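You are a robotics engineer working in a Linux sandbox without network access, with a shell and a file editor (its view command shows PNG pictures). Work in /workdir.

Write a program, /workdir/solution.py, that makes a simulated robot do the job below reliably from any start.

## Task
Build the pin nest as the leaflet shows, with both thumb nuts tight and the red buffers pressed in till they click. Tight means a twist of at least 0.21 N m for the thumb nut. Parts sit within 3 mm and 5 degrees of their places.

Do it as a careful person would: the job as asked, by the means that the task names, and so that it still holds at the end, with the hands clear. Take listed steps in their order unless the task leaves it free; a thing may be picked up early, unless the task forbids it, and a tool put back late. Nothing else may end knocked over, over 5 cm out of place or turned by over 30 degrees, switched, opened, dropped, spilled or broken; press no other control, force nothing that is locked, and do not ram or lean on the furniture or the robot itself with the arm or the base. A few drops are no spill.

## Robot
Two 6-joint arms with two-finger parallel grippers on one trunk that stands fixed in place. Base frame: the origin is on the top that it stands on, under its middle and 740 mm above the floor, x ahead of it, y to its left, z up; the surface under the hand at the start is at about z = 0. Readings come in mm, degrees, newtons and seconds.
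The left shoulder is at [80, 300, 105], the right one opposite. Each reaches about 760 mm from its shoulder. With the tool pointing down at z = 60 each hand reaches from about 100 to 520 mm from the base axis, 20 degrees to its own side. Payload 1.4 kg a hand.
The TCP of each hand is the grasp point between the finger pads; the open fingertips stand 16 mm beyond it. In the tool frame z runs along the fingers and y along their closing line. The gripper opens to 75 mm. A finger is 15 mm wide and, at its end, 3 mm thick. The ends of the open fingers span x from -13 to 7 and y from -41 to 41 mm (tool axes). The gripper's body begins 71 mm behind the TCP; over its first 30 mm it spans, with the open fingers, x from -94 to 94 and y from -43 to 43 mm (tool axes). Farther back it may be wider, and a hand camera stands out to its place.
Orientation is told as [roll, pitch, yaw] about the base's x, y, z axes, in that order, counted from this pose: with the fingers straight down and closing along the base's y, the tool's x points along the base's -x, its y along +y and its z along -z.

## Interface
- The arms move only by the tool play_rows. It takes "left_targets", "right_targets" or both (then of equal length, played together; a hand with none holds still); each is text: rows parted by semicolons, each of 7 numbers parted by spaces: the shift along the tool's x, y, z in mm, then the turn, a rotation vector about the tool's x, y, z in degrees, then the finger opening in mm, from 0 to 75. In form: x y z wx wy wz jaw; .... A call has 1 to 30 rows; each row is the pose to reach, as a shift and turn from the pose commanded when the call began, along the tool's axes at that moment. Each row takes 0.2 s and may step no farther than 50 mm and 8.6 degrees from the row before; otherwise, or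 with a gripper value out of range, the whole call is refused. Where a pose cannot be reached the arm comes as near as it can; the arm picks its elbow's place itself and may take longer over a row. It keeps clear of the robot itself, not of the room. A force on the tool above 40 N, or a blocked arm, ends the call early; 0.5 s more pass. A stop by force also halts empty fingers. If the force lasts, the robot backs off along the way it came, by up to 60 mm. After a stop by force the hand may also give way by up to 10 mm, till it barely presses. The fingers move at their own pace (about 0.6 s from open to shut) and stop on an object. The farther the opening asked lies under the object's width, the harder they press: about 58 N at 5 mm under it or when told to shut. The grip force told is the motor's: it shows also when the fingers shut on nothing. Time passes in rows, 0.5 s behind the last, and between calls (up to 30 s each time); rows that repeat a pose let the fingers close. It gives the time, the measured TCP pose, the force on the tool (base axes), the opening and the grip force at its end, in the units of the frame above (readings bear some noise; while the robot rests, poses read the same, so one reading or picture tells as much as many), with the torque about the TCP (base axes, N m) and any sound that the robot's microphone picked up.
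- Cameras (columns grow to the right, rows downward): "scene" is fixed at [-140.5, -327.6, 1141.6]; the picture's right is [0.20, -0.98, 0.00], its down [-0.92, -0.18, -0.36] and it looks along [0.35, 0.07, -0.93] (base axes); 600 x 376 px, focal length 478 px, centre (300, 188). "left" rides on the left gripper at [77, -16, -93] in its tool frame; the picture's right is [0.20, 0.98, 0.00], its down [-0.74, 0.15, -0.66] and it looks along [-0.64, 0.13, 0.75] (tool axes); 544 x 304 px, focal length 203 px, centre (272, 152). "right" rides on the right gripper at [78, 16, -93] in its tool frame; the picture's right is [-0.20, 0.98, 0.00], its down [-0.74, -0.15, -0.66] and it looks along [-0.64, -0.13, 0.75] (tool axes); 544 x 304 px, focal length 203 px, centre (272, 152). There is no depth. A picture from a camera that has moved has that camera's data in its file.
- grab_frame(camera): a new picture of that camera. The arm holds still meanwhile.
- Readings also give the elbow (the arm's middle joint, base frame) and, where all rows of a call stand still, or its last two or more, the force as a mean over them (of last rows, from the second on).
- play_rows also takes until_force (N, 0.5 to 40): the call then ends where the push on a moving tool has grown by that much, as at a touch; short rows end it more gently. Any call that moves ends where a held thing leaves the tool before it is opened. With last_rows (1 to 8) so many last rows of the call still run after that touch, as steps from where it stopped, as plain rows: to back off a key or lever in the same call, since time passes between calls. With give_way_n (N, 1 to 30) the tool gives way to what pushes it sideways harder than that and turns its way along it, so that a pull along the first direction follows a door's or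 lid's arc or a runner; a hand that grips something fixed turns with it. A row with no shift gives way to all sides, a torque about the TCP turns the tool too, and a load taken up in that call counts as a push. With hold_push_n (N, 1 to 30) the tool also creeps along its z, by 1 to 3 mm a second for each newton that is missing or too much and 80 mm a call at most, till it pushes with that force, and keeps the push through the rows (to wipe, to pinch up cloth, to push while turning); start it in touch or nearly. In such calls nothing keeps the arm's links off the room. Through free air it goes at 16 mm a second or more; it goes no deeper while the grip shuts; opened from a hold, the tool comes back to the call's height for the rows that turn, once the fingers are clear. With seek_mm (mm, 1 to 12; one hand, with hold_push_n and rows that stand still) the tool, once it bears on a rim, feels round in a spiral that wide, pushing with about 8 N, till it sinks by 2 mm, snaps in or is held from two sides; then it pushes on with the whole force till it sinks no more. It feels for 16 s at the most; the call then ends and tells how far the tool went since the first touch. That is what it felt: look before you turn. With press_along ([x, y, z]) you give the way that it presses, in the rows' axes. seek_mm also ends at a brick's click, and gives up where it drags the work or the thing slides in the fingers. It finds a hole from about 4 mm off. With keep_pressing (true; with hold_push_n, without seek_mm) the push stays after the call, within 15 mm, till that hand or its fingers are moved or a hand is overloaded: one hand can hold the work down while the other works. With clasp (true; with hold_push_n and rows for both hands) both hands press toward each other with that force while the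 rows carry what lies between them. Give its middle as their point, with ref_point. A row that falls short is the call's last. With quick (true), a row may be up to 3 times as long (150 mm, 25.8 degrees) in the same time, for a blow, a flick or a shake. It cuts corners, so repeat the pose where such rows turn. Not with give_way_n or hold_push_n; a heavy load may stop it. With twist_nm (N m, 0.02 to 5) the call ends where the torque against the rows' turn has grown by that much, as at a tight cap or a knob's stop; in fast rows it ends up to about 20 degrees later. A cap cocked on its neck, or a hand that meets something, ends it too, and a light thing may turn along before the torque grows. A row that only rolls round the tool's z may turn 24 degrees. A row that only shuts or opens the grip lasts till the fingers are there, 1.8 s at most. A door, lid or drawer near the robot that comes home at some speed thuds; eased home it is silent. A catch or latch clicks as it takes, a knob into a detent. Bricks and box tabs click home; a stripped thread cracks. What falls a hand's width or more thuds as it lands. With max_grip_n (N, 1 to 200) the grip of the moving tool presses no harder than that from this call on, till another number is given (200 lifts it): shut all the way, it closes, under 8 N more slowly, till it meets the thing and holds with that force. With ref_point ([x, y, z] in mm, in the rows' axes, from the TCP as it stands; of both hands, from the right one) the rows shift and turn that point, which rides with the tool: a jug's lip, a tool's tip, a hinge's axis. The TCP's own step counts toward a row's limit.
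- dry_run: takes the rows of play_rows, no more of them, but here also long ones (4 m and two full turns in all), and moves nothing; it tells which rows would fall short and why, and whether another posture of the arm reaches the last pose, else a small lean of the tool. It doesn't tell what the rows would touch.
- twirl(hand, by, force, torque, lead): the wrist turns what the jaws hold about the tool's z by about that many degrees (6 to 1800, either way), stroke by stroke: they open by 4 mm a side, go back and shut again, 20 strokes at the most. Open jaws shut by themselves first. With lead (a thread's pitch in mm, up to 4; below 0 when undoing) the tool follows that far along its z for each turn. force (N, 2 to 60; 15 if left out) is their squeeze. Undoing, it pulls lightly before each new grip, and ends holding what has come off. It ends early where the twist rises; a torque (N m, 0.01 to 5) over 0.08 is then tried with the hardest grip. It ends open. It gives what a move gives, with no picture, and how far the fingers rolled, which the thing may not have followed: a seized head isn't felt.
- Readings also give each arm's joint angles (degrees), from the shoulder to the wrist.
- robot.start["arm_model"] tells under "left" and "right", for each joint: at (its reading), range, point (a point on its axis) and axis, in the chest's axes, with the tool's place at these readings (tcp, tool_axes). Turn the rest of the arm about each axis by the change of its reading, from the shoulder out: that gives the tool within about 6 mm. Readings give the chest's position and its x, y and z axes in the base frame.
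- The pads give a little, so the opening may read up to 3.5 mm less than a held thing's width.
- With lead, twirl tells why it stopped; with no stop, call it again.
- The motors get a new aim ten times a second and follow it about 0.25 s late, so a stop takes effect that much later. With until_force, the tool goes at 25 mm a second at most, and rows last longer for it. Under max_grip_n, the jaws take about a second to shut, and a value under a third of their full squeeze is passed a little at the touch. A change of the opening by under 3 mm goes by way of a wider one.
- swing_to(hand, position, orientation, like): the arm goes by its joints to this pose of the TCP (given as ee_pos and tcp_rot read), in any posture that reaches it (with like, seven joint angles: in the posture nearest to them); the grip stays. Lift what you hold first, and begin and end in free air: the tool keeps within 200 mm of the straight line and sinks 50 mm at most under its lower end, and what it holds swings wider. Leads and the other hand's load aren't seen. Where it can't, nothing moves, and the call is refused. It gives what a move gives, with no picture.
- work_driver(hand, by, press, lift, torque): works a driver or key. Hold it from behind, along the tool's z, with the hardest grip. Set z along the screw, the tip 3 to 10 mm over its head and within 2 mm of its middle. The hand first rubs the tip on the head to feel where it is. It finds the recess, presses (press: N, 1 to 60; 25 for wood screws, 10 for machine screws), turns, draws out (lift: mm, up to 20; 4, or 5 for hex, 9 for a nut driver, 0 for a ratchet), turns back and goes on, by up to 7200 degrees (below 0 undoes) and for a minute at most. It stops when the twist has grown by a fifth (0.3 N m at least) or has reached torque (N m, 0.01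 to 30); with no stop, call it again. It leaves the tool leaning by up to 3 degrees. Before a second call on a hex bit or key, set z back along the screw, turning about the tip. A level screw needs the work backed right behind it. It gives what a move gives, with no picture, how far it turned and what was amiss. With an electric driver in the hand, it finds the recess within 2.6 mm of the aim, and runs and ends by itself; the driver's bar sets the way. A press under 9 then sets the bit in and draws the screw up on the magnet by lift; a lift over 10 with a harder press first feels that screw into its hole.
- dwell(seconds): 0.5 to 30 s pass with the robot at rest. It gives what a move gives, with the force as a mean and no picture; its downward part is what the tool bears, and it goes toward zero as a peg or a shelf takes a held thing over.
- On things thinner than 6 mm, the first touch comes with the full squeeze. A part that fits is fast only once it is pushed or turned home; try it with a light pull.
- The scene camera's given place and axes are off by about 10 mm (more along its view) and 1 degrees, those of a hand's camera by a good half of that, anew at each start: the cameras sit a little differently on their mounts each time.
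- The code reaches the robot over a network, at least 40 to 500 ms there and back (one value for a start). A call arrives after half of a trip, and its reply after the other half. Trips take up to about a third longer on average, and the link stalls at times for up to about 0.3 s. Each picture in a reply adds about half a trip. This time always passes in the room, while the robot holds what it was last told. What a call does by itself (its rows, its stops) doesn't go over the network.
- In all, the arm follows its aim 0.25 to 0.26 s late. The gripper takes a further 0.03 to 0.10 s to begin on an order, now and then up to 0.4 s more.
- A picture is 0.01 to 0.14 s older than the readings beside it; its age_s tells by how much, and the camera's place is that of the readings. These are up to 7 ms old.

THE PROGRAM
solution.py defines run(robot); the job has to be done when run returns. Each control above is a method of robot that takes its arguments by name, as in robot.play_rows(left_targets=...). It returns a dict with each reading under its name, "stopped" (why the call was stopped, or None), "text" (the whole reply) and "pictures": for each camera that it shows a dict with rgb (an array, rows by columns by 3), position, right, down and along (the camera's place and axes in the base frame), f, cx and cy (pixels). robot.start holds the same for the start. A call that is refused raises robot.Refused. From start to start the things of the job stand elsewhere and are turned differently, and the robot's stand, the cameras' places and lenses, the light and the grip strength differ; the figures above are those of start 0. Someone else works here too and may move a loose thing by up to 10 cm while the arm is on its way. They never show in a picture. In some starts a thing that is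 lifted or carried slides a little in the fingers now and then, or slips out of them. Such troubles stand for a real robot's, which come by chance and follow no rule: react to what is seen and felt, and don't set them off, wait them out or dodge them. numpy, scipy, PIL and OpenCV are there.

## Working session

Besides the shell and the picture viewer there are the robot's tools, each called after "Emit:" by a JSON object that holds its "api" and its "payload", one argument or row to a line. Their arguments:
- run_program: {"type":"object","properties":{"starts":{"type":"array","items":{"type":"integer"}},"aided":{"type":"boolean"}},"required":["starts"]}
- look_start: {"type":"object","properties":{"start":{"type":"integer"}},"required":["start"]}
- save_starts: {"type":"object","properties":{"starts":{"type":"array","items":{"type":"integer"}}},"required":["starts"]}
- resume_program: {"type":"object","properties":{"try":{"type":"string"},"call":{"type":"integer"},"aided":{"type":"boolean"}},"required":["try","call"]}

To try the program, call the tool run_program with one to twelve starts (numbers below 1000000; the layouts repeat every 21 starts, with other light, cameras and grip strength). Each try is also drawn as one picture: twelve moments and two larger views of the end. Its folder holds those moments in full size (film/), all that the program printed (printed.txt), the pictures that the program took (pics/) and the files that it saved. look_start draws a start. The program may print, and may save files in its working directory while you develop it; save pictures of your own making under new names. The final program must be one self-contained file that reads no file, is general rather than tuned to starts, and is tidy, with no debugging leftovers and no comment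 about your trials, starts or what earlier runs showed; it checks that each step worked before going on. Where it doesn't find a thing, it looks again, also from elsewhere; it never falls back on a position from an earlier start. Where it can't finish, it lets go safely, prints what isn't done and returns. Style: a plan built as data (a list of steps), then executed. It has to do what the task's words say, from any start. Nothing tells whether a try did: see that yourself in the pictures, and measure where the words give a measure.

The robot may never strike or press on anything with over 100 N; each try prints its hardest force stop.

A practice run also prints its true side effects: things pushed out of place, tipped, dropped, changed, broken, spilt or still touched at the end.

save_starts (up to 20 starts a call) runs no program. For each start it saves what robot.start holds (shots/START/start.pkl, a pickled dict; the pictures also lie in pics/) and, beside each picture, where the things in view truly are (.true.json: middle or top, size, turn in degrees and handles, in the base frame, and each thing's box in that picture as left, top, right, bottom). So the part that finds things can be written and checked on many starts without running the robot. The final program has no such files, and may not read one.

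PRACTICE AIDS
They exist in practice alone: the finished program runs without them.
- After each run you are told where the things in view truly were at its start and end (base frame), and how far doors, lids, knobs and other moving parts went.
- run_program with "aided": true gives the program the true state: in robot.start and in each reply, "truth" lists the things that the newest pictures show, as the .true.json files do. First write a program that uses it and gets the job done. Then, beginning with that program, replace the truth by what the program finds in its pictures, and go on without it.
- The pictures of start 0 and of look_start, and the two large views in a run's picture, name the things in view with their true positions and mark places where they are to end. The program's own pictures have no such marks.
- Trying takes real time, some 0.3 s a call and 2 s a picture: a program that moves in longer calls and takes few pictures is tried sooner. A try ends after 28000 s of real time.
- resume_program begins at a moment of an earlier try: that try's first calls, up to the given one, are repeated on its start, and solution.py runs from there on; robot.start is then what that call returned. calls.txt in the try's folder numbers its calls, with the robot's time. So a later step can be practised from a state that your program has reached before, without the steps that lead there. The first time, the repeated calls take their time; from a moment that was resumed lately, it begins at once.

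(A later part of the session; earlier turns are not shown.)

View /workdir/v/a.png

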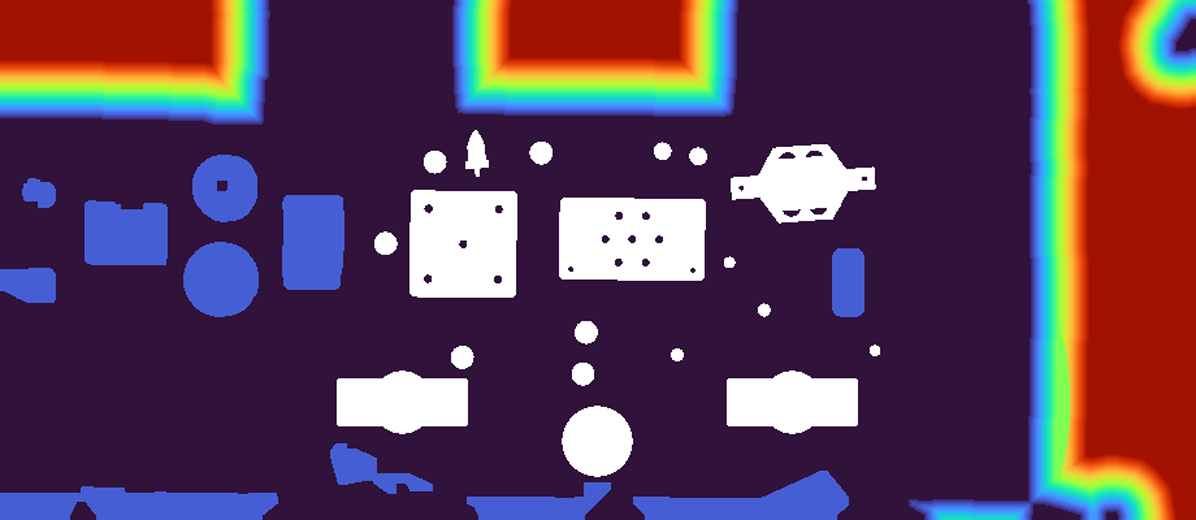

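```bash
cd /workdir && ls && wc -l src/*.py exp/*.py && cat src/g_hand.py src/h_planning.py
```

```text
build.py
dev
exp
pics
runs
shots
solution.py
src
start0
v
  180 src/a_geometry.py
  162 src/b_shapes.py
  161 src/c_vision.py
  124 src/d_calibration.py
  258 src/e_finding.py
   72 src/f_scene.py
  174 src/g_hand.py
   85 src/h_planning.py
  100 src/i_job.py
   20 exp/dbg.py
   18 exp/e1.py
   25 exp/e2.py
 1379 total


# ---------------------------------------------------------------- moving a hand

FRICTION_LAG = np.array([0.27, 0.7, 0.7, 0.6, 0.6, 0.65])


@cache
def finger_points(jaw):
    points = []
    for z in (16, 12, 8, 4, 0, -6, -12, -20, -28, -38, -50, -62):
        far = np.interp(z, (-62, -38, 13, 16), (-58, -54, -8, -6))
        thickness = np.interp(z, (-52, -12, 16), (25, 7.5, 3))
        for x in np.linspace(far, 6.7, int((6.7 - far) / 6) + 2):
            outer = 3 + (thickness - 3) * np.interp(x, (far, far / 2), (0.4, 1))
            points += [(x, way * (jaw / 2 + y), z) for way in (-1, 1) for y in (0, outer)]
    return np.array(points)


def body_points(side):
    rails = itertools.product(np.linspace(-92, 6, 8), np.linspace(-48, 48, 8), [-69])
    camera = itertools.product((62, 80, 97), -side * np.array([-4, 16, 36]), (-83, -105, -125))
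    barrel = [ring_points((-44, 0, z), 46, 20)[:, :3] for z in (-100, -135, -170, -205)]
    return np.vstack([list(rails), list(camera), *barrel])


class Hand:
    """One arm. Poses given to it and told by it are true ones; it allows for friction and for the arm's errors."""

    def __init__(self, robot, name):
        self.robot, self.name, self.side = robot, name, SIDES[name]
        self.command = tool_reading(robot.start, name)
        self.model = ArmModel(self.side, inverse(self.command) @ camera_reading(robot.start["pictures"][name]))
        self.reply, self.reading, self.play = robot.start, joints_for(self.side, self.command), np.zeros(6)
        self.bias = np.zeros(6)
        self.jaw, self.held, self.grip = 75.0, None, None
        self.body = body_points(self.side)

    @property
    def joints(self):
        return self.reading + self.play

    @property
    def tool(self):
        return self.model.tool(self.joints)

    @property
    def opening(self):
        return self.reply[self.name + "_gripper_width"]

    @property
    def force(self):
        return np.array(self.reply[self.name + "_force"])

    def note(self, reply):
        reading = joints_for(self.side, tool_reading(reply, self.name))
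        self.play = np.clip(self.play - (reading - self.reading), -BACKLASH, BACKLASH)
        self.reply, self.reading = reply, reading

    def send(self, commands, **options):
        """Play commanded poses as rows; tells why the robot stopped early, if it did."""
        for first in range(0, len(commands), 30):
            batch = commands[first:first + 30]
            steps = [step_between(pose(), inverse(self.command) @ command) for command in batch]
            rows = ";".join(" ".join(f"{value:.3f}" for value in (*step, self.jaw)) for step in steps)
            self.note(self.robot.play_rows(**{self.name + "_targets": rows}, **options))
            if self.reply["stopped"] or "hold_push_n" in options:
                self.command = tool_reading(self.reply, self.name)
                return self.reply["stopped"]
            self.command = batch[-1]
        return None

    def between(self, start, end, pace):
        """Joint angles from start to end, no more than `pace` mm a row apart."""
        whole = step_between(tool_at(self.side, start), tool_at(self.side, end))
        for count in itertools.count(max(int(length(whole[:3]) / pace), 1)):
            path = np.linspace(start, end, count + 1)
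            tools = [tool_at(self.side, joints) for joints in path]
            steps = np.array([step_between(a, b) for a, b in zip(tools, tools[1:])])
            if length(steps[:, :3]).max() <= pace and length(steps[:, 3:]).max() <= min(pace / 2, 7.5):
                return list(path[1:])

    def follow(self, waypoints, pace=42, rest=2, pause=0, **options):
        """Go through the given joint angles, leading each joint by its friction, then rest for some rows."""
        aims = [joints_for(self.side, self.command)]
        here, lead = self.joints, aims[0] - self.joints
        for waypoint in waypoints:
            way = waypoint - here
            lead = np.where(np.abs(way) > 0.12, self.bias + np.sign(way) * (FRICTION_LAG + BACKLASH), lead)
            aims += aims[-1:] * pause * (len(aims) > 1) + self.between(aims[-1], waypoint + lead, pace)
            here = waypoint
        stopped = self.send([tool_at(self.side, joints) for joints in aims[1:] + aims[-1:] * rest], **options)
        if rest >= 2 and not stopped:
            self.bias += np.where(np.abs(way) > 1, 0.6 * (here - self.joints), 0).clip(-0.5, 0.5)
        return stopped

    def line_to(self, goal, spacing=12):
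        """Joint angles along a straight line of the tool."""
        start, step = self.tool, step_between(self.tool, goal)
        count = int(max(length(step[:3]) / spacing, length(step[3:]) / 4)) + 1
        path = [self.model.joints(nudged(start, step * k / count)) for k in range(1, count + 1)]
        if min(map(joint_room, path)) < 0.5:
            raise Trouble(f"the {self.name} hand cannot go there in a straight line")
        return path

    def slide(self, goal, pace=20, **options):
        return self.follow(self.line_to(goal), pace, **options)

    def settle(self, goal, point, tolerance=0.7, tries=4):
        """Work the joints out of their friction till a point of the hand is where it should be."""
        wanted = self.model.joints(goal)
        rising = np.sign(self.model.joints(raised(goal, 2)) - wanted) * [0, 1, 1, 1, 0, 0]
        for _ in range(tries):
            miss = out_of(goal, point) - out_of(self.tool, point)
            print("   settle", miss, wanted - self.joints)
            if length(miss * [1, 1, 0.4]) < tolerance:
                return True
            off = wanted - self.joints
            moving = np.abs(off) > [0.06, 0.08, 0.08, 0.1, 0.12, 0.4]
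            back = np.where(rising != 0, rising, -np.sign(off)) * moving
            lead = self.bias + (FRICTION_LAG + BACKLASH) * back
            aim = np.where(moving, wanted + self.bias - (FRICTION_LAG + BACKLASH) * back, self.reading + self.bias)
            run_up = np.where(moving, wanted + 0.4 * back + lead, aim)
            start = joints_for(self.side, self.command)
            path = self.between(start, run_up, 30) + [run_up] + self.between(run_up, aim, 30) + [aim]
            self.send([tool_at(self.side, joints) for joints in path])
            self.bias += np.where(moving, 0.6 * (wanted - self.joints), 0).clip(-0.4, 0.4)
        print("   settle", out_of(goal, point) - out_of(self.tool, point), wanted - self.joints)
        return False

    def set_jaw(self, opening, **options):
        self.jaw = opening
        self.send([self.command], **options)

    def points(self, joints, jaw, load=None):
        """Points on the hand, on its wrist and on what it carries."""
        tool = self.model.tool(joints)
        _, elbow, wrist, knuckle = arm_chain(self.side, joints)[1]
        links = np.linspace(elbow, wrist, 6)[2:, None] + 38 * np.array([[1, 0, 0], [-1, 0, 0], [0, 1, 0], [0, -1, 0], [0, 0, -1]])
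        own = [finger_points(round(jaw)), self.body] + ([] if load is None else [load])
        return np.vstack([out_of(tool, np.vstack(own)), links.reshape(-1, 3)])

    def load(self):
        return None if self.held is None else out_of(self.grip, self.held.shape.skin)

    def grab(self):
        frame = self.robot.grab_frame(camera=self.name)["pictures"][self.name]
        self.reading = joints_for(self.side, camera_reading(frame) @ inverse(self.model.told_mount))
        return frame, self.joints, self.opening

    def look(self):
        frame, joints, jaw = self.grab()
        return View(frame, self.model, joints, jaw)


SURVEY = ([(swing, -12, 98, 76, 66, 90) for swing in (-105, -65, -25, 15, 50)]
          + [(swing, 0, 92, 82, 90, 0) for swing in (55, 0, -55)]
          + [(swing, -5, 90, 81, 115, -90) for swing in (-60, -20, 20, 60)])
PARKED = np.array([-20.0, -12, 98, 76, 90, 0])


def survey(hands):
    for hand in hands:
        hand.follow([np.array([hand.joints[0], -5, 90, 78, 90, 0]), PARKED], rest=0)
    views = []
    for hand in hands:
        shots = []
        for joints in SURVEY:
            hand.follow([np.array(joints, float)])
            shots.append(hand.grab())
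        hand.follow([PARKED], rest=0)
        hand.model.fit_mount([frame for frame, _, _ in shots], hand.opening)
        views += [View(frame, hand.model, joints, jaw) for frame, joints, jaw in shots]
    return views


# ---------------------------------------------------------------- planning

# How a kind of part is held: its width between the pads, the opening to come down with, how far beyond the TCP
# the pads take it, at what height on the part, and how far over that the hand stops to look.
Hold = namedtuple("Hold", "width opening depth height hover")
HOLDS = {
    PIN: Hold(27, 44, 6, 37.5, 58),
    SLEEVE: Hold(20, 36, 11, 8, 35),
    NUT: Hold(28, 42, 11, 9.5, 35),
    BUFFER: Hold(17.5, 34, 8, 20.5, 40),
    KEEPER: Hold(34, 50, 11, 4, 40),
}
TILTS = (0, 10, -10, 20, -20, 30, -30, 38)
TAB_GRIP = 85.0
Stance = namedtuple("Stance", "cost tool")


def holding_tool(shape, place, yaw, tilt):
    """The tool pose that holds an upright part whose foot is at `place`."""
    hold = HOLDS[shape]
    return tool_pose(place + hold.height * UP, yaw, tilt) @ pose((0, 0, -hold.depth))


def stance_cost(hand, scene, tool, jaw, rise, ignore):
    """How awkward a tool pose and the way up from it are; infinite if they are out of reach or blocked."""
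    path = [hand.model.joints(raised(tool, height)) for height in (0, rise)]
    room = min(map(joint_room, path))
    if room < 3:
        return np.inf
    points = hand.points(path[0], jaw)
    gap = scene.clearance(np.vstack([points + height * UP for height in np.arange(0, rise + 1, 12)]), ignore)
    if gap < 1.0 or points[:, 2].min() < 1:
        return np.inf
    joints = path[0]
    return 60 / min(gap, 15) + 40 / min(room, 20) + (joints[5] / 40) ** 2 + ((joints[4] - 90) / 15) ** 2


def best_stance(hand, scene, shape, place, tilt, jaw, rise, ignore, yaws=range(0, 360, 15)):
    tools = [holding_tool(shape, place, yaw, tilt) for yaw in yaws]
    return min((Stance(stance_cost(hand, scene, tool, jaw, rise, ignore), tool) for tool in tools), key=lambda s: s.cost)


def cruising(joints):
    return np.array([joints[0], -5, 90, 78, 90, joints[5]])


def find_way(hand, scene, goal, ignore=()):
    """Waypoints in joint angles that take the hand and its load to `goal` clear of everything."""
    ignore, load = (*ignore, hand.held), hand.load()
    jaw = max(hand.jaw, hand.opening)

    def gap(path):
        points = np.vstack([hand.points(joints, jaw, load) for joints in path])
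        return min(scene.clearance(points, ignore), points[:, 2].min() + 5)

    def column(end):
        lifts = [hand.model.joints(raised(hand.model.tool(end), height)) for height in (25, 50, 75, 100)]
        return [end, *itertools.takewhile(lambda joints: joint_room(joints) > 2, lifts)]

    ups, downs = column(hand.joints), column(goal)
    highs = [top + share * (cruising(top) - top) for top in (ups[-1], downs[-1]) for share in (0.3, 0.6, 1)]
    highs += [np.r_[top[0], PARKED[1:]] for top in (ups[-1], downs[-1])]
    nodes = [*ups, *highs, *downs[::-1]]
    gaps = [gap([node]) for node in nodes]
    costs = np.array([[12 + np.max(np.abs(a - b) * [1, 1, 1, 1, 1, 0.8]) for b in nodes] for a in nodes])
    checked = set()
    while True:
        previous = shortest_path(costs, indices=0, return_predecessors=True)[1]
        if previous[-1] < 0:
            raise Trouble(f"the {hand.name} hand finds no clear way")
        way = [len(nodes) - 1]
        while way[0] != 0:
            way.insert(0, previous[way[0]])
        legs = [leg for leg in zip(way, way[1:]) if leg not in checked]
        if not legs:
            return [nodes[k] for k in way[1:]]
        for a, b in legs:
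            checked.add((a, b))
            least = min(gaps[a], gap(hand.between(nodes[a], nodes[b], 16)))
            if b < len(ups) or a >= len(nodes) - len(downs):
                costs[a, b] *= least > min(gaps[0], gaps[-1], 4) - 1.5
            else:
                costs[a, b] = (costs[a, b] + 25 * max(14 - least, 0)) * (least > 3)
```

```bash
cd /workdir && cat src/i_job.py exp/dbg.py exp/e2.py src/f_scene.py
```

```text
# ---------------------------------------------------------------- handling parts

def stood_up(place, foot):
    """The same pose turned upright by the shortest way, with its foot at the given point."""
    axis = np.cross(place[:3, 2], UP)
    return pose(foot, rot_vector(unit(axis) * lean_of(place)) @ place[:3, :3])


class Workshop:
    def __init__(self, robot):
        self.robot = robot
        self.hands = [Hand(robot, name) for name in SIDES]
        self.scene = Scene([hand.model for hand in self.hands])

    def look_round(self):
        views = survey(self.hands)
        if not self.scene.calibrate(views):
            raise Trouble("the base is not in sight")
        self.scene.things += find_parts(views, {name: kind.count for name, kind in KINDS.items()}, self.scene.things)
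        self.scene.map_clutter(views)

    def travel(self, hand, tool, ignore=(), pace=42):
        for other in self.hands:
            if other is not hand and np.abs(other.joints - PARKED).max() > 5:
                other.follow(find_way(other, self.scene, PARKED), rest=0, pause=1)
        if hand.follow(find_way(hand, self.scene, hand.model.joints(tool), ignore), pace, pause=1):
            raise Trouble(f"the {hand.name} hand met something on its way")

    def see_part(self, view, thing):
        """Where a loose part is in this view."""
        others = self.scene.besides(thing)
        shifts = table_shifts(9, 1.5)
        scores = np.nan_to_num(view.shifted_scores(thing.shape, thing.pose, shifts)) - length(shifts) / 100
        start = nudged(thing.pose, np.r_[shifts[scores.argmax()], 0, 0, 0])
        doubt = resting_doubt(thing.pose, 5) + view.doubt_at(thing.place)
        fit = fit_outline([view], thing.shape, thing.pose, doubt, (3, 3, 2, 2), others, start)
        trace("part", view, thing.shape, fit, thing.pose, others)
        return fit

    def see_base(self, hand, view):
        """Where the base is in this view."""
        scene, base = self.scene, self.scene.base
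        others = scene.besides(base)
        fit = fit_outline([view], BASE, base.pose, 4 * view.doubt_at(base.place), (6, 4, 3, 2, 2), others)
        trace("base", view, BASE, fit, base.pose, others)
        return fit

    def see_held(self, hand, view):
        """Update where the held part sits in the fingers."""
        tool, thing = hand.tool, hand.held
        guess = tool @ hand.grip
        to_part = lever(guess[:3, 3] - out_of(tool, [0, 0, 8])) @ np.kron(np.eye(2), tool[:3, :3])
        doubt = to_part @ spread(2.5, 0.4, 2.5, 0.7, 4, 1) @ to_part.T
        fit = fit_outline([view], thing.shape, guess, doubt, (8, 6, 4, 3, 2, 2))
        trace("held", view, thing.shape, fit, guess, ())
        hand.grip, thing.pose = inverse(tool) @ fit.pose, fit.pose
        print("   grip", out_of(hand.grip, HOLDS[thing.shape].height * UP), hand.grip[:3, 2])
        return fit

    def pick(self, hand, thing, tool, force=200):
        hold = HOLDS[thing.shape]
        relative = inverse(thing.pose) @ tool
        hand.jaw = hold.opening
        self.travel(hand, raised(tool, hold.hover))
        fit = self.see_part(hand.look(), thing)
        thing.pose = fit.pose
        tool = thing.pose @ relative
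        hand.slide(tool)
        hand.settle(tool, [0, 0, hold.depth], 1.5, 2)
        hand.set_jaw(0, max_grip_n=force)
        print("   width", hand.opening, hand.reply[hand.name + "_gripper_force"])
        hand.held, hand.grip = thing, inverse(hand.tool) @ thing.pose
        hand.grip[1, 3] -= into(hand.tool, thing.middle)[1]
        hand.slide(raised(hand.tool, hold.hover))
        self.see_held(hand, hand.look())

    def line_up(self, hand, tool, spot, look_height, last_height):
        """Bring the held part's foot over a spot on the base."""
        self.travel(hand, raised(tool, look_height))
        view = hand.look()
        self.see_held(hand, view)
        foot = out_of(self.see_base(hand, view).pose, spot)
        goal = stood_up(hand.held.pose, foot + last_height * UP) @ inverse(hand.grip)
        hand.slide(goal, 10)
        hand.settle(goal, hand.grip[:3, 3])
        return foot

    def press(self, hand, force, seek=None):
        options = {"seek_mm": seek} if seek else {}
        hand.send([hand.command] * (1 if seek else 10), hold_push_n=force, press_along=(-UP @ hand.tool[:3, :3]).tolist(), **options)
        print("   press:", hand.reply["text"].split("chest axes")[1].split("\n", 1)[-1])

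    def let_go(self, hand, opening, rise):
        thing = hand.held
        thing.pose = hand.tool @ hand.grip
        hand.set_jaw(opening)
        hand.held = None
        hand.slide(raised(hand.tool, rise))
import pickle,time,os
np.set_printoptions(precision=2,suppress=True,linewidth=190)
TRACE=[0]
def trace(tag,view,shape,fit,guess,others):
    TRACE[0]+=1
    print('   #%d %s score %.2f seen %.2f moved'%(TRACE[0],tag,fit.score,fit.seen),step_between(guess,fit.pose))
    im=cv2.resize(np.ascontiguousarray(view.rgb[...,::-1]),None,fx=2,fy=2,interpolation=cv2.INTER_CUBIC)
    for u in view.outline(shape,fit.pose,others)[1]: cv2.circle(im,tuple(np.round(u*2+.5).astype(int).tolist()),1,(0,255,0),-1)
    cv2.imwrite('t%03d_%s.jpg'%(TRACE[0],tag),im)
def tell(reply,kind):
    for t in reply.get('truth') or []:
        if kind in t['name']: print('   truth',t['name'],t['centre'],t['tilt'])
def save(w,name):
    import copyreg
    pickle.dump(dict(things=[(t.kind,t.pose) for t in w.scene.things],clutter=w.scene.clutter,
        hands=[(h.model.told_mount,h.model.mount,h.model.terms,h.model.deviations,h.command,h.bias,h.play,h.jaw) for h in w.hands]),open(name,'wb'))
def restore(w,name):
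    d=pickle.load(open(name,'rb'));SH={'base':BASE,'keeper':KEEPER,'holder':HOLDER,'stud':STUD,'plate rest':PLATE_REST,'mounting plate':MOUNTING_PLATE,'arm':ARM_FOOT,'mast':MAST,**{k:v.shape for k,v in KINDS.items()}}
    w.scene.things=[Thing(k,SH[k],p) for k,p in d['things']];w.scene.base=w.scene.named('base')[0];w.scene.clutter=d['clutter']
    for h,x in zip(w.hands,d['hands']): h.model.told_mount,h.model.mount,h.model.terms,h.model.deviations,h.command,h.bias,h.play,h.jaw=x
def run(robot):
    w=Workshop(robot);w.look_round();S=w.scene;save(w,'state0.pkl');print('survey done',w.hands[1].reply['time'])
    for t in S.things: print(t.kind,t.middle.round(),end='; ')
    jobs=[('brass pin',PIN_PLACES[0],12,3)]+[('steel pin',p,12,3) for p in PIN_PLACES[1:3]]+[('sleeve',STUD_PLACES[0],40,33),('buffer',BUFFER_PLACES[0],12,3)]
    done=[]
    for kind,p,lh,la in jobs:
        best=(np.inf,);spot=np.array([*p,16.]);shape=KINDS[kind].shape;hold=HOLDS[shape];depth={PIN:12,SLEEVE:0,BUFFER:11}[shape];t0=time.time()
        for hand in w.hands:
            for tilt in TILTS[:4]:
                b=best_stance(hand,S,shape,out_of(S.base.pose,spot-depth*UP),tilt,hold.width+6,60,[])
                if b.cost==np.inf: continue
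                for t in S.named(kind):
                    if t in done or lean_of(t.pose)>20: continue
                    a=best_stance(hand,S,shape,t.place,tilt,hold.opening,hold.hover,[t])
                    c=a.cost+b.cost+abs(tilt)*.5
                    if c<best[0]: best=(c,hand,t,a.tool,b.tool,tilt)
        if len(best)==1: print('no plan',kind);continue
        c,hand,t,a,b,tilt=best;print('\n==',kind,hand.name,t.place,'tilt',tilt,'cost',c,'plan time',time.time()-t0,'t',hand.reply['time']);done.append(t)
        w.pick(hand,t,a)
        foot=w.line_up(hand,b,spot,lh+depth,la)
        w.press(hand,25 if shape is BUFFER else 10,3)
        print('   foot now',out_of(hand.tool,hand.grip[:3,3])-foot,hand.force,hand.reply['time'])
        view=hand.look();w.see_held(hand,view);f=w.see_base(hand,view);print('   on base',into(f.pose,t.place)-spot,lean_of(t.pose))
        w.let_go(hand,hold.width+7,50)
        view=hand.look();f=w.see_base(hand,view);g=w.see_part(view,t);print('   on base',into(f.pose,g.pose[:3,3])-spot,lean_of(g.pose))


# ---------------------------------------------------------------- what is known of the room

class Trouble(Exception):
    """A step did not work."""


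class Scene:
    """The things on the table, and a height map of whatever else stands there."""

    def __init__(self, models):
        self.models, self.things, self.sightings = models, robot_parts(), []
        self.base = None
        self.clutter = np.zeros(FINE.shape)

    def named(self, *kinds):
        return [thing for thing in self.things if thing.kind in kinds]

    def besides(self, *left_out):
        return [thing for thing in self.things if thing not in left_out]

    def calibrate(self, views):
        """Find the plates in the views and calibrate the arms on them; tells whether that worked."""
        plates, sightings = find_plates(views)
        if "base" not in plates or {sighting.view.model for sighting in sightings} != set(self.models):
            return False
        for slack in (3, 1, 0):
            adjust(self.models, sightings)
            for view in views:
                view.camera = nudged(view.model.camera(view.joints), view.error)
            if slack:
                sightings = sightings_of(plates.values(), views, self.things, slack)
        self.base = base = plates["base"]
        self.things += plates.values()
        ways = [base.pose, base.pose @ pose(axes=rot_z(180))]
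        base.pose = max(ways, key=lambda way: sum(fit_outline([s.view], BASE, way, s.view.doubt_at(base.place), (2, 2)).score
                                                  for s in sightings if s.thing is base))
        self.things += [Thing("stud", STUD, base.pose @ pose((*place, BASE.height))) for place in STUD_PLACES]
        if "keeper" in plates:
            self.things.append(Thing("plate rest", PLATE_REST, raised(plates["keeper"].pose, -KEEPER_REST)))
        self.sightings = sightings_of(plates.values(), views, self.things, 1)
        adjust(self.models, self.sightings)
        return True

    def map_clutter(self, views):
        """Give a height to all that is neither table nor a known thing: low if it is small, sloping up if large."""
        foreign, count = fused(views, unlike_wood, 12)
        taken = (foreign > 0.75) & (count > 0)
        for thing in self.things:
            level = FINE.points + thing.middle[2] * UP * (thing.shape.height < 100) + UP
            taken &= thing.distance(level) > 14
        taken = cv2.morphologyEx(taken.astype(np.uint8), cv2.MORPH_OPEN, np.ones((4, 4), np.uint8))
        taken = cv2.morphologyEx(taken, cv2.MORPH_CLOSE, np.ones((9, 9), np.uint8))
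        depth = cv2.distanceTransform(taken, cv2.DIST_L2, 5) * FINE.cell
        labels = cv2.connectedComponents(taken)[1]
        large = np.isin(labels, labels[depth > 62])
        swept = np.min([length((FINE.points - arm_foot(side))[..., :2]) for side in SIDES.values()], 0) < 430
        self.clutter = np.where(large, np.minimum(2.9 * depth + 5, np.where(swept, 130, 270)), 30.0 * taken)
        self.clutter = cv2.dilate(self.clutter, np.ones((3, 3), np.uint8))

    def clearance(self, points, ignore=()):
        """The least distance of the points from the things and the clutter, up to 25 mm."""
        heights = self.clutter[FINE.cells(points)]
        least = np.min(np.where(heights > 0, points[:, 2] - heights, 25), initial=25)
        low, high = points.min(0), points.max(0)
        for thing in self.besides(*ignore):
            middle, span = thing.middle, thing.shape.reach + 25
            if np.all(middle > low - span) and np.all(middle < high + span):
                near = points[np.abs(points - middle).max(1) < span]
                least = np.min(thing.distance(near), initial=least)
        return float(least)
```

```bash
cd /workdir && cat src/a_geometry.py src/b_shapes.py
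```

```text
"""Build the pin nest: seven pins, two sleeves, the keeper, two thumb nuts and two buffers.

Lengths are in mm and angles in degrees. A pose is a 4x4 matrix; a step is six numbers,
a shift and a rotation vector, both along the base axes.
"""
import itertools
from collections import namedtuple
from functools import cache, cached_property

import cv2
import numpy as np
from scipy.sparse.csgraph import shortest_path
from scipy.spatial.transform import Rotation

DEG = np.pi / 180
UP = np.array([0.0, 0.0, 1.0])


# ---------------------------------------------------------------- poses

def rot_x(angle):
    c, s = np.cos(angle * DEG), np.sin(angle * DEG)
    return np.array([[1, 0, 0], [0, c, -s], [0, s, c]])


def rot_y(angle):
    c, s = np.cos(angle * DEG), np.sin(angle * DEG)
    return np.array([[c, 0, s], [0, 1, 0], [-s, 0, c]])


def rot_z(angle):
    c, s = np.cos(angle * DEG), np.sin(angle * DEG)
    return np.array([[c, -s, 0], [s, c, 0], [0, 0, 1]])


def rot_vector(vector):
    return cv2.Rodrigues(np.asarray(vector, float) * DEG)[0]


def pose(place=(0, 0, 0), axes=np.eye(3)):
    result = np.eye(4)
    result[:3, :3], result[:3, 3] = axes, place
    return result


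def inverse(frame):
    return pose(-frame[:3, 3] @ frame[:3, :3], frame[:3, :3].T)


def out_of(frame, points):
    return np.asarray(points) @ frame[:3, :3].T + frame[:3, 3]


def into(frame, points):
    return (points - frame[:3, 3]) @ frame[:3, :3]


def nudged(frame, step):
    return pose(frame[:3, 3] + step[:3], rot_vector(step[3:]) @ frame[:3, :3])


def raised(frame, height):
    return pose(frame[:3, 3] + height * UP, frame[:3, :3])


def step_between(start, end):
    turn = Rotation.from_matrix(end[:3, :3] @ start[:3, :3].T).as_rotvec(degrees=True)
    return np.r_[end[:3, 3] - start[:3, 3], turn]


def lever(arm):
    """Matrix that turns a step of a body into the step of a point of it at `arm`."""
    x, y, z = arm * DEG
    result = np.eye(6)
    result[:3, 3:] = [[0, z, -y], [-z, 0, x], [y, -x, 0]]
    return result


def spread(*deviations):
    return np.diag(np.square(np.array(deviations, float)))


def length(vectors):
    return np.sqrt(np.sum(np.square(vectors), axis=-1))


def unit(vectors):
    return vectors / (length(vectors)[..., None] + 1e-9)


def heading(vector):
    return np.arctan2(vector[1], vector[0]) / DEG


def lean_of(frame):
    return np.arccos(np.clip(frame[2, 2], -1, 1)) / DEG


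# ---------------------------------------------------------------- arm kinematics

SIDES = {"left": 1, "right": -1}
JOINT_MIN = np.array([-148.0, -88, 2, -88, 2, -118])
JOINT_MAX = np.array([173.0, 118, 175, 88, 178, 118])
FINGERS_DOWN = np.diag([-1.0, 1, -1])
UPPER_ARM, FOREARM, WRIST_LINK = 264.0, np.array([245.0, 0, 60]), 74.0
WRIST_TO_TCP = np.array([-44, 0, -166.3])


def arm_foot(side):
    return np.array([60.0, 300 * side, 105])


def arm_chain(side, joints):
    """Tool pose, and the shoulder, elbow and two wrist points."""
    axes = rot_z(-side * joints[0])
    shoulder = arm_foot(side) + 20 * axes[:, 0]
    axes = axes @ rot_y(joints[1])
    elbow = shoulder + UPPER_ARM * axes[:, 2]
    axes = axes @ rot_y(joints[2] - 90)
    wrist = elbow + axes @ FOREARM
    axes = axes @ rot_y(joints[3] - 90)
    knuckle = wrist - WRIST_LINK * axes[:, 2]
    axes = axes @ rot_x(side * (joints[4] - 90)) @ rot_z(side * joints[5])
    return pose(knuckle + axes @ WRIST_TO_TCP, axes @ FINGERS_DOWN), np.array([shoulder, elbow, wrist, knuckle])


def tool_at(side, joints):
    return arm_chain(side, joints)[0]


def joints_for(side, tool):
    """Joint angles for a tool pose, elbow up; NaN where it is out of reach."""
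    axes = tool[:3, :3] @ FINGERS_DOWN
    knuckle = tool[:3, 3] - axes @ WRIST_TO_TCP - arm_foot(side)
    swing = heading(knuckle)
    local = rot_z(-swing) @ axes
    sway = np.arcsin(np.clip(-local[1, 2], -1, 1)) / DEG
    pitch = np.arctan2(local[0, 2], local[2, 2])
    roll = np.arctan2(local[1, 0], local[1, 1]) / DEG
    out = np.hypot(knuckle[0], knuckle[1]) - 20 + WRIST_LINK * np.sin(pitch)
    up = knuckle[2] + WRIST_LINK * np.cos(pitch)
    forearm = length(FOREARM)
    cosine = (out ** 2 + up ** 2 - UPPER_ARM ** 2 - forearm ** 2) / (2 * UPPER_ARM * forearm)
    if abs(cosine) > 0.97:
        return np.full(6, np.nan)
    bend = np.arccos(cosine)
    shoulder = (np.arctan2(out, up) - np.arctan2(forearm * np.sin(bend), UPPER_ARM + forearm * cosine)) / DEG
    elbow = (bend + np.arctan2(FOREARM[2], FOREARM[0])) / DEG
    return np.array([-side * swing, shoulder, elbow, pitch / DEG + 180 - shoulder - elbow, 90 + side * sway, side * roll])


def joint_room(joints):
    """How far the tightest joint is from its limit."""
    return float(np.nan_to_num(np.minimum(joints - JOINT_MIN, JOINT_MAX - joints), nan=-99).min())


def weight_torques(side, joints):
    """Rough torque of the arm's own weight on each joint, in N m."""
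    tool, (shoulder, elbow, wrist, knuckle) = arm_chain(side, joints)
    centres = np.array([(shoulder + elbow) / 2, (elbow + wrist) / 2, knuckle, knuckle + 70 * tool[:3, 2]])
    weights = np.array([12.7, 9.8, 8.3, 7.4]) / 1000
    ahead = rot_z(-side * joints[0])[:, 0]
    pitches = [weights[k:] @ (centres[k:] - pivot) @ ahead for k, pivot in enumerate((shoulder, elbow, wrist))]
    sway = weights[3] * 70 * np.sin((90 - joints[4]) * DEG)
    return np.array([0, *pitches, sway, 0])


def tool_pose(place, yaw=0.0, tilt=0.0):
    """Fingers down, then tilted forward about their closing line."""
    return pose(place, rot_z(yaw) @ rot_y(-tilt) @ FINGERS_DOWN)


def tool_reading(reply, name):
    axes = Rotation.from_euler("xyz", reply[name + "_tcp_rot"], degrees=True).as_matrix()
    return pose(reply[name + "_ee_pos"], axes @ FINGERS_DOWN)


def camera_reading(frame):
    u, _, v = np.linalg.svd(np.array([frame["right"], frame["down"], frame["along"]]).T)
    return pose(frame["position"], u @ v)


# ---------------------------------------------------------------- shapes

def line_points(start, end, spacing):
    """Points along a line, each followed by its direction."""
    start, end = np.array(start, float), np.array(end, float)
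    count = max(int(length(end - start) / spacing), 1)
    points = start + np.outer((np.arange(count) + 0.5) / count, end - start)
    return np.hstack([points, np.tile(unit(end - start), (count, 1))])


def ring_points(centre, radius, spacing):
    count = max(int(2 * np.pi * radius / spacing), 12)
    angles = np.arange(count) * 2 * np.pi / count
    c, s, zero = np.cos(angles), np.sin(angles), np.zeros(count)
    return np.stack([radius * c, radius * s, zero, -s, c, zero], 1) + [*centre, 0, 0, 0]


class Section:
    """Signed distance to a flat figure: a polygon with round holes."""
    CELL, BORDER = 0.25, 30

    def __init__(self, polygon, holes=()):
        polygon = np.array(polygon, float)
        self.corner = polygon.min(0) - self.BORDER
        columns, rows = ((polygon.max(0) + self.BORDER - self.corner) / self.CELL).astype(int)
        solid = np.zeros((rows, columns), np.uint8)
        cv2.fillPoly(solid, [np.int32((polygon - self.corner) / self.CELL)], 1)
        for x, y, radius in holes:
            cv2.circle(solid, np.int32(([x, y] - self.corner) / self.CELL).tolist(), int(radius / self.CELL), 0, -1)
        outside, inside = (cv2.distanceTransform(side, cv2.DIST_L2, 5) for side in (1 - solid, solid))
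        self.table = (outside - inside) * self.CELL

    def distance(self, x, y):
        columns = ((x - self.corner[0]) / self.CELL).astype(int).clip(0, self.table.shape[1] - 1)
        rows = ((y - self.corner[1]) / self.CELL).astype(int).clip(0, self.table.shape[0] - 1)
        return self.table[rows, columns]


class Turned:
    """A solid of revolution about z; `profile` runs upward as (radius, z), `rings` are its visible creases."""

    def __init__(self, profile, rings, spacing=2.0):
        self.profile, self.spacing = np.array(profile, float), spacing
        self.section = Section(np.vstack([self.profile, self.profile[::-1] * [-1, 1]]))
        self.rings = np.vstack([ring_points((0, 0, z), radius, spacing) for radius, z in rings])
        self.radius, self.height = self.profile.max(0)
        self.reach = length(self.profile - [0, self.height / 2]).max() + self.height / 2
        self.skin = np.vstack([ring_points((0, 0, z), radius, 9)[:, :3] for radius, z in profile])

    def distance(self, points):
        return self.section.distance(np.hypot(points[..., 0], points[..., 1]), points[..., 2])

    def edges(self, eye):
        found = [self.rings]
        away, bearing = np.hypot(eye[0], eye[1]) + 1e-6, np.arctan2(eye[1], eye[0])
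        for (r0, z0), (r1, z1) in zip(self.profile, self.profile[1:]):
            cosine = (r0 + (r1 - r0) / (z1 - z0) * (eye[2] - z0)) / away if z1 > z0 + 1.5 else 1
            if abs(cosine) < 0.95:
                for angle in bearing + np.arccos(cosine) * np.array([-1, 1]):
                    c, s = np.cos(angle), np.sin(angle)
                    found.append(line_points((r0 * c, r0 * s, z0), (r1 * c, r1 * s, z1), self.spacing))
        return np.vstack(found)


class Plate:
    """A flat plate on z = 0 with an anticlockwise outline and holes given as (x, y, radius)."""

    def __init__(self, outline, holes, height, spacing=4.0):
        self.outline, self.holes, self.height = np.array(outline, float), np.array(holes, float), height
        self.section = Section(outline, holes)
        self.reach = length(self.outline).max() + height / 2
        sides = zip(self.outline, np.roll(self.outline, -1, 0))
        self.foot = np.vstack([line_points((*a, 0), (*b, 0), spacing) for a, b in sides if length(b - a) > 12])
        rims = [ring_points((x, y, height), radius, spacing) for x, y, radius in holes]
        self.face = np.vstack([self.foot + [0, 0, height, 0, 0, 0], *rims])
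        self.skin = (self.face[::3, :3] * [1, 1, 0])

    def distance(self, points):
        above = np.abs(points[..., 2] - self.height / 2) - self.height / 2
        return np.maximum(self.section.distance(points[..., 0], points[..., 1]), above)

    def edges(self, eye):
        sight = unit(eye - self.foot[:, :3])
        facing = sight[:, 0] * self.foot[:, 4] - sight[:, 1] * self.foot[:, 3]
        return np.vstack([self.face, self.foot[facing > 0.3][::2]])


def mirrored(quarter):
    """A whole outline from its corners in the first quadrant."""
    half = [*quarter, *[(-x, y) for x, y in quarter[::-1]]]
    return [*half, *[(-x, -y) for x, y in half]]


def chamfered(half_x, half_y, cut):
    return mirrored([(half_x, half_y - cut), (half_x - cut, half_y)])


PITCH, STUD_OUT = 41.5, 95.0
PIN_PLACES = [(0.0, 0.0)] + [(PITCH * np.sin(a * DEG), PITCH * np.cos(a * DEG)) for a in range(0, 360, 60)]
STUD_PLACES = [(0.0, -STUD_OUT), (0.0, STUD_OUT)]
BUFFER_PLACES = [(-47.0, -94.0), (-47.0, 94.0)]

BASE = Plate(chamfered(63, 112, 5), [(*p, 6.0) for p in PIN_PLACES] + [(*p, 4.1) for p in BUFFER_PLACES], 16)
HOLDER = Plate(chamfered(82, 82, 5), [(0, 0, 6.4)] + [(x, y, 6.4) for x, y in mirrored([(54, 54)])], 18)
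KEEPER = Plate(mirrored([(58, 41.8), (17, 68.2), (17, 111)]),
               [(*p, 14.0) for p in PIN_PLACES] + [(*p, 4.2) for p in STUD_PLACES], 8)
STUD = Turned([(3.3, 0), (3.3, 30)], [(3.2, 30)])
PIN = Turned([(5.8, 0), (5.8, 12), (17.7, 12), (17.7, 23.7), (13.6, 23.7), (13.6, 46.3), (5.5, 70)],
             [(5.8, 0), (17.7, 12), (17.7, 23.2), (5.5, 70), (2.6, 70)], 2.5)
SLEEVE = Turned([(9.9, 0), (9.9, 12)], [(9.9, 0), (9.9, 12), (4.0, 12)])
NUT = Turned([(6, 0), (6, 4.6), (13.7, 4.6), (13.7, 14.3)], [(13.7, 4.6), (13.7, 14.3), (3.8, 14.3)])
BUFFER = Turned([(4.1, 0), (4.1, 11), (9.1, 11), (7.8, 27.8)], [(4.1, 0), (9.1, 11), (7.8, 27.8)])

PLATE_REST = Plate(chamfered(40, 55, 1), [], 15)
MOUNTING_PLATE = Plate(chamfered(37, 101, 3), [], 20)
ARM_FOOT = Turned([(48, 0), (48, 150)], [(48, 0)])
MAST = Turned([(54, 0), (54, 70), (45, 70), (45, 400)], [(54, 0)])

# The outline of the right hand's fingers as its camera sees them: corners for shut jaws, and the edges between them.
FINGER_CORNERS = np.array([
    [6.7, -2.6, 14.4], [6.5, -7.6, -12.3], [5.9, -23.6, -48.5], [4.9, -24.8, -68.0], [5.3, -0.4, 15.4],
    [-7.0, 0.0, 13.2], [-52.8, -2.9, -38.0], [5.9, 2.5, 15.3], [6.5, 7.1, -12.5], [6.1, 24.8, -54.2],
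    [6.4, 24.6, -62.0], [-30.0, 24.1, -62.3], [6.1, 0.0, 14.7], [-4.5, -0.8, 15.3], [-53.3, 2.2, -37.6]])
FINGER_EDGES = [(0, 1), (1, 2), (2, 3), (5, 4), (6, 5), (8, 7), (9, 8), (10, 9), (11, 10), (13, 14)]


def finger_corners(side, jaw):
    corners = FINGER_CORNERS + np.outer([-1] * 7 + [1] * 8, [0, jaw / 2, 0])
    return corners * [1, -side, 1]


class Fingers:
    """The finger outline as a shape; its edges all run with the dark side on the same hand."""
    reach = 0

    def __init__(self, side, jaw):
        corners = finger_corners(side, jaw)
        pairs = [pair[::-side] for pair in FINGER_EDGES]
        self.outline = np.vstack([line_points(*np.linspace(corners[a], corners[b], 11)[[1, -2]], 2) for a, b in pairs])

    def edges(self, eye):
        return self.outline


class Thing:
    """Something in the room: what it is, its shape and where it is believed to be."""

    def __init__(self, kind, shape, place):
        self.kind, self.shape, self.pose = kind, shape, place

    @property
    def place(self):
        return self.pose[:3, 3]

    @property
    def middle(self):
        return out_of(self.pose, [0, 0, self.shape.height / 2])

    def distance(self, points):
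        return self.shape.distance(into(self.pose, points))
```

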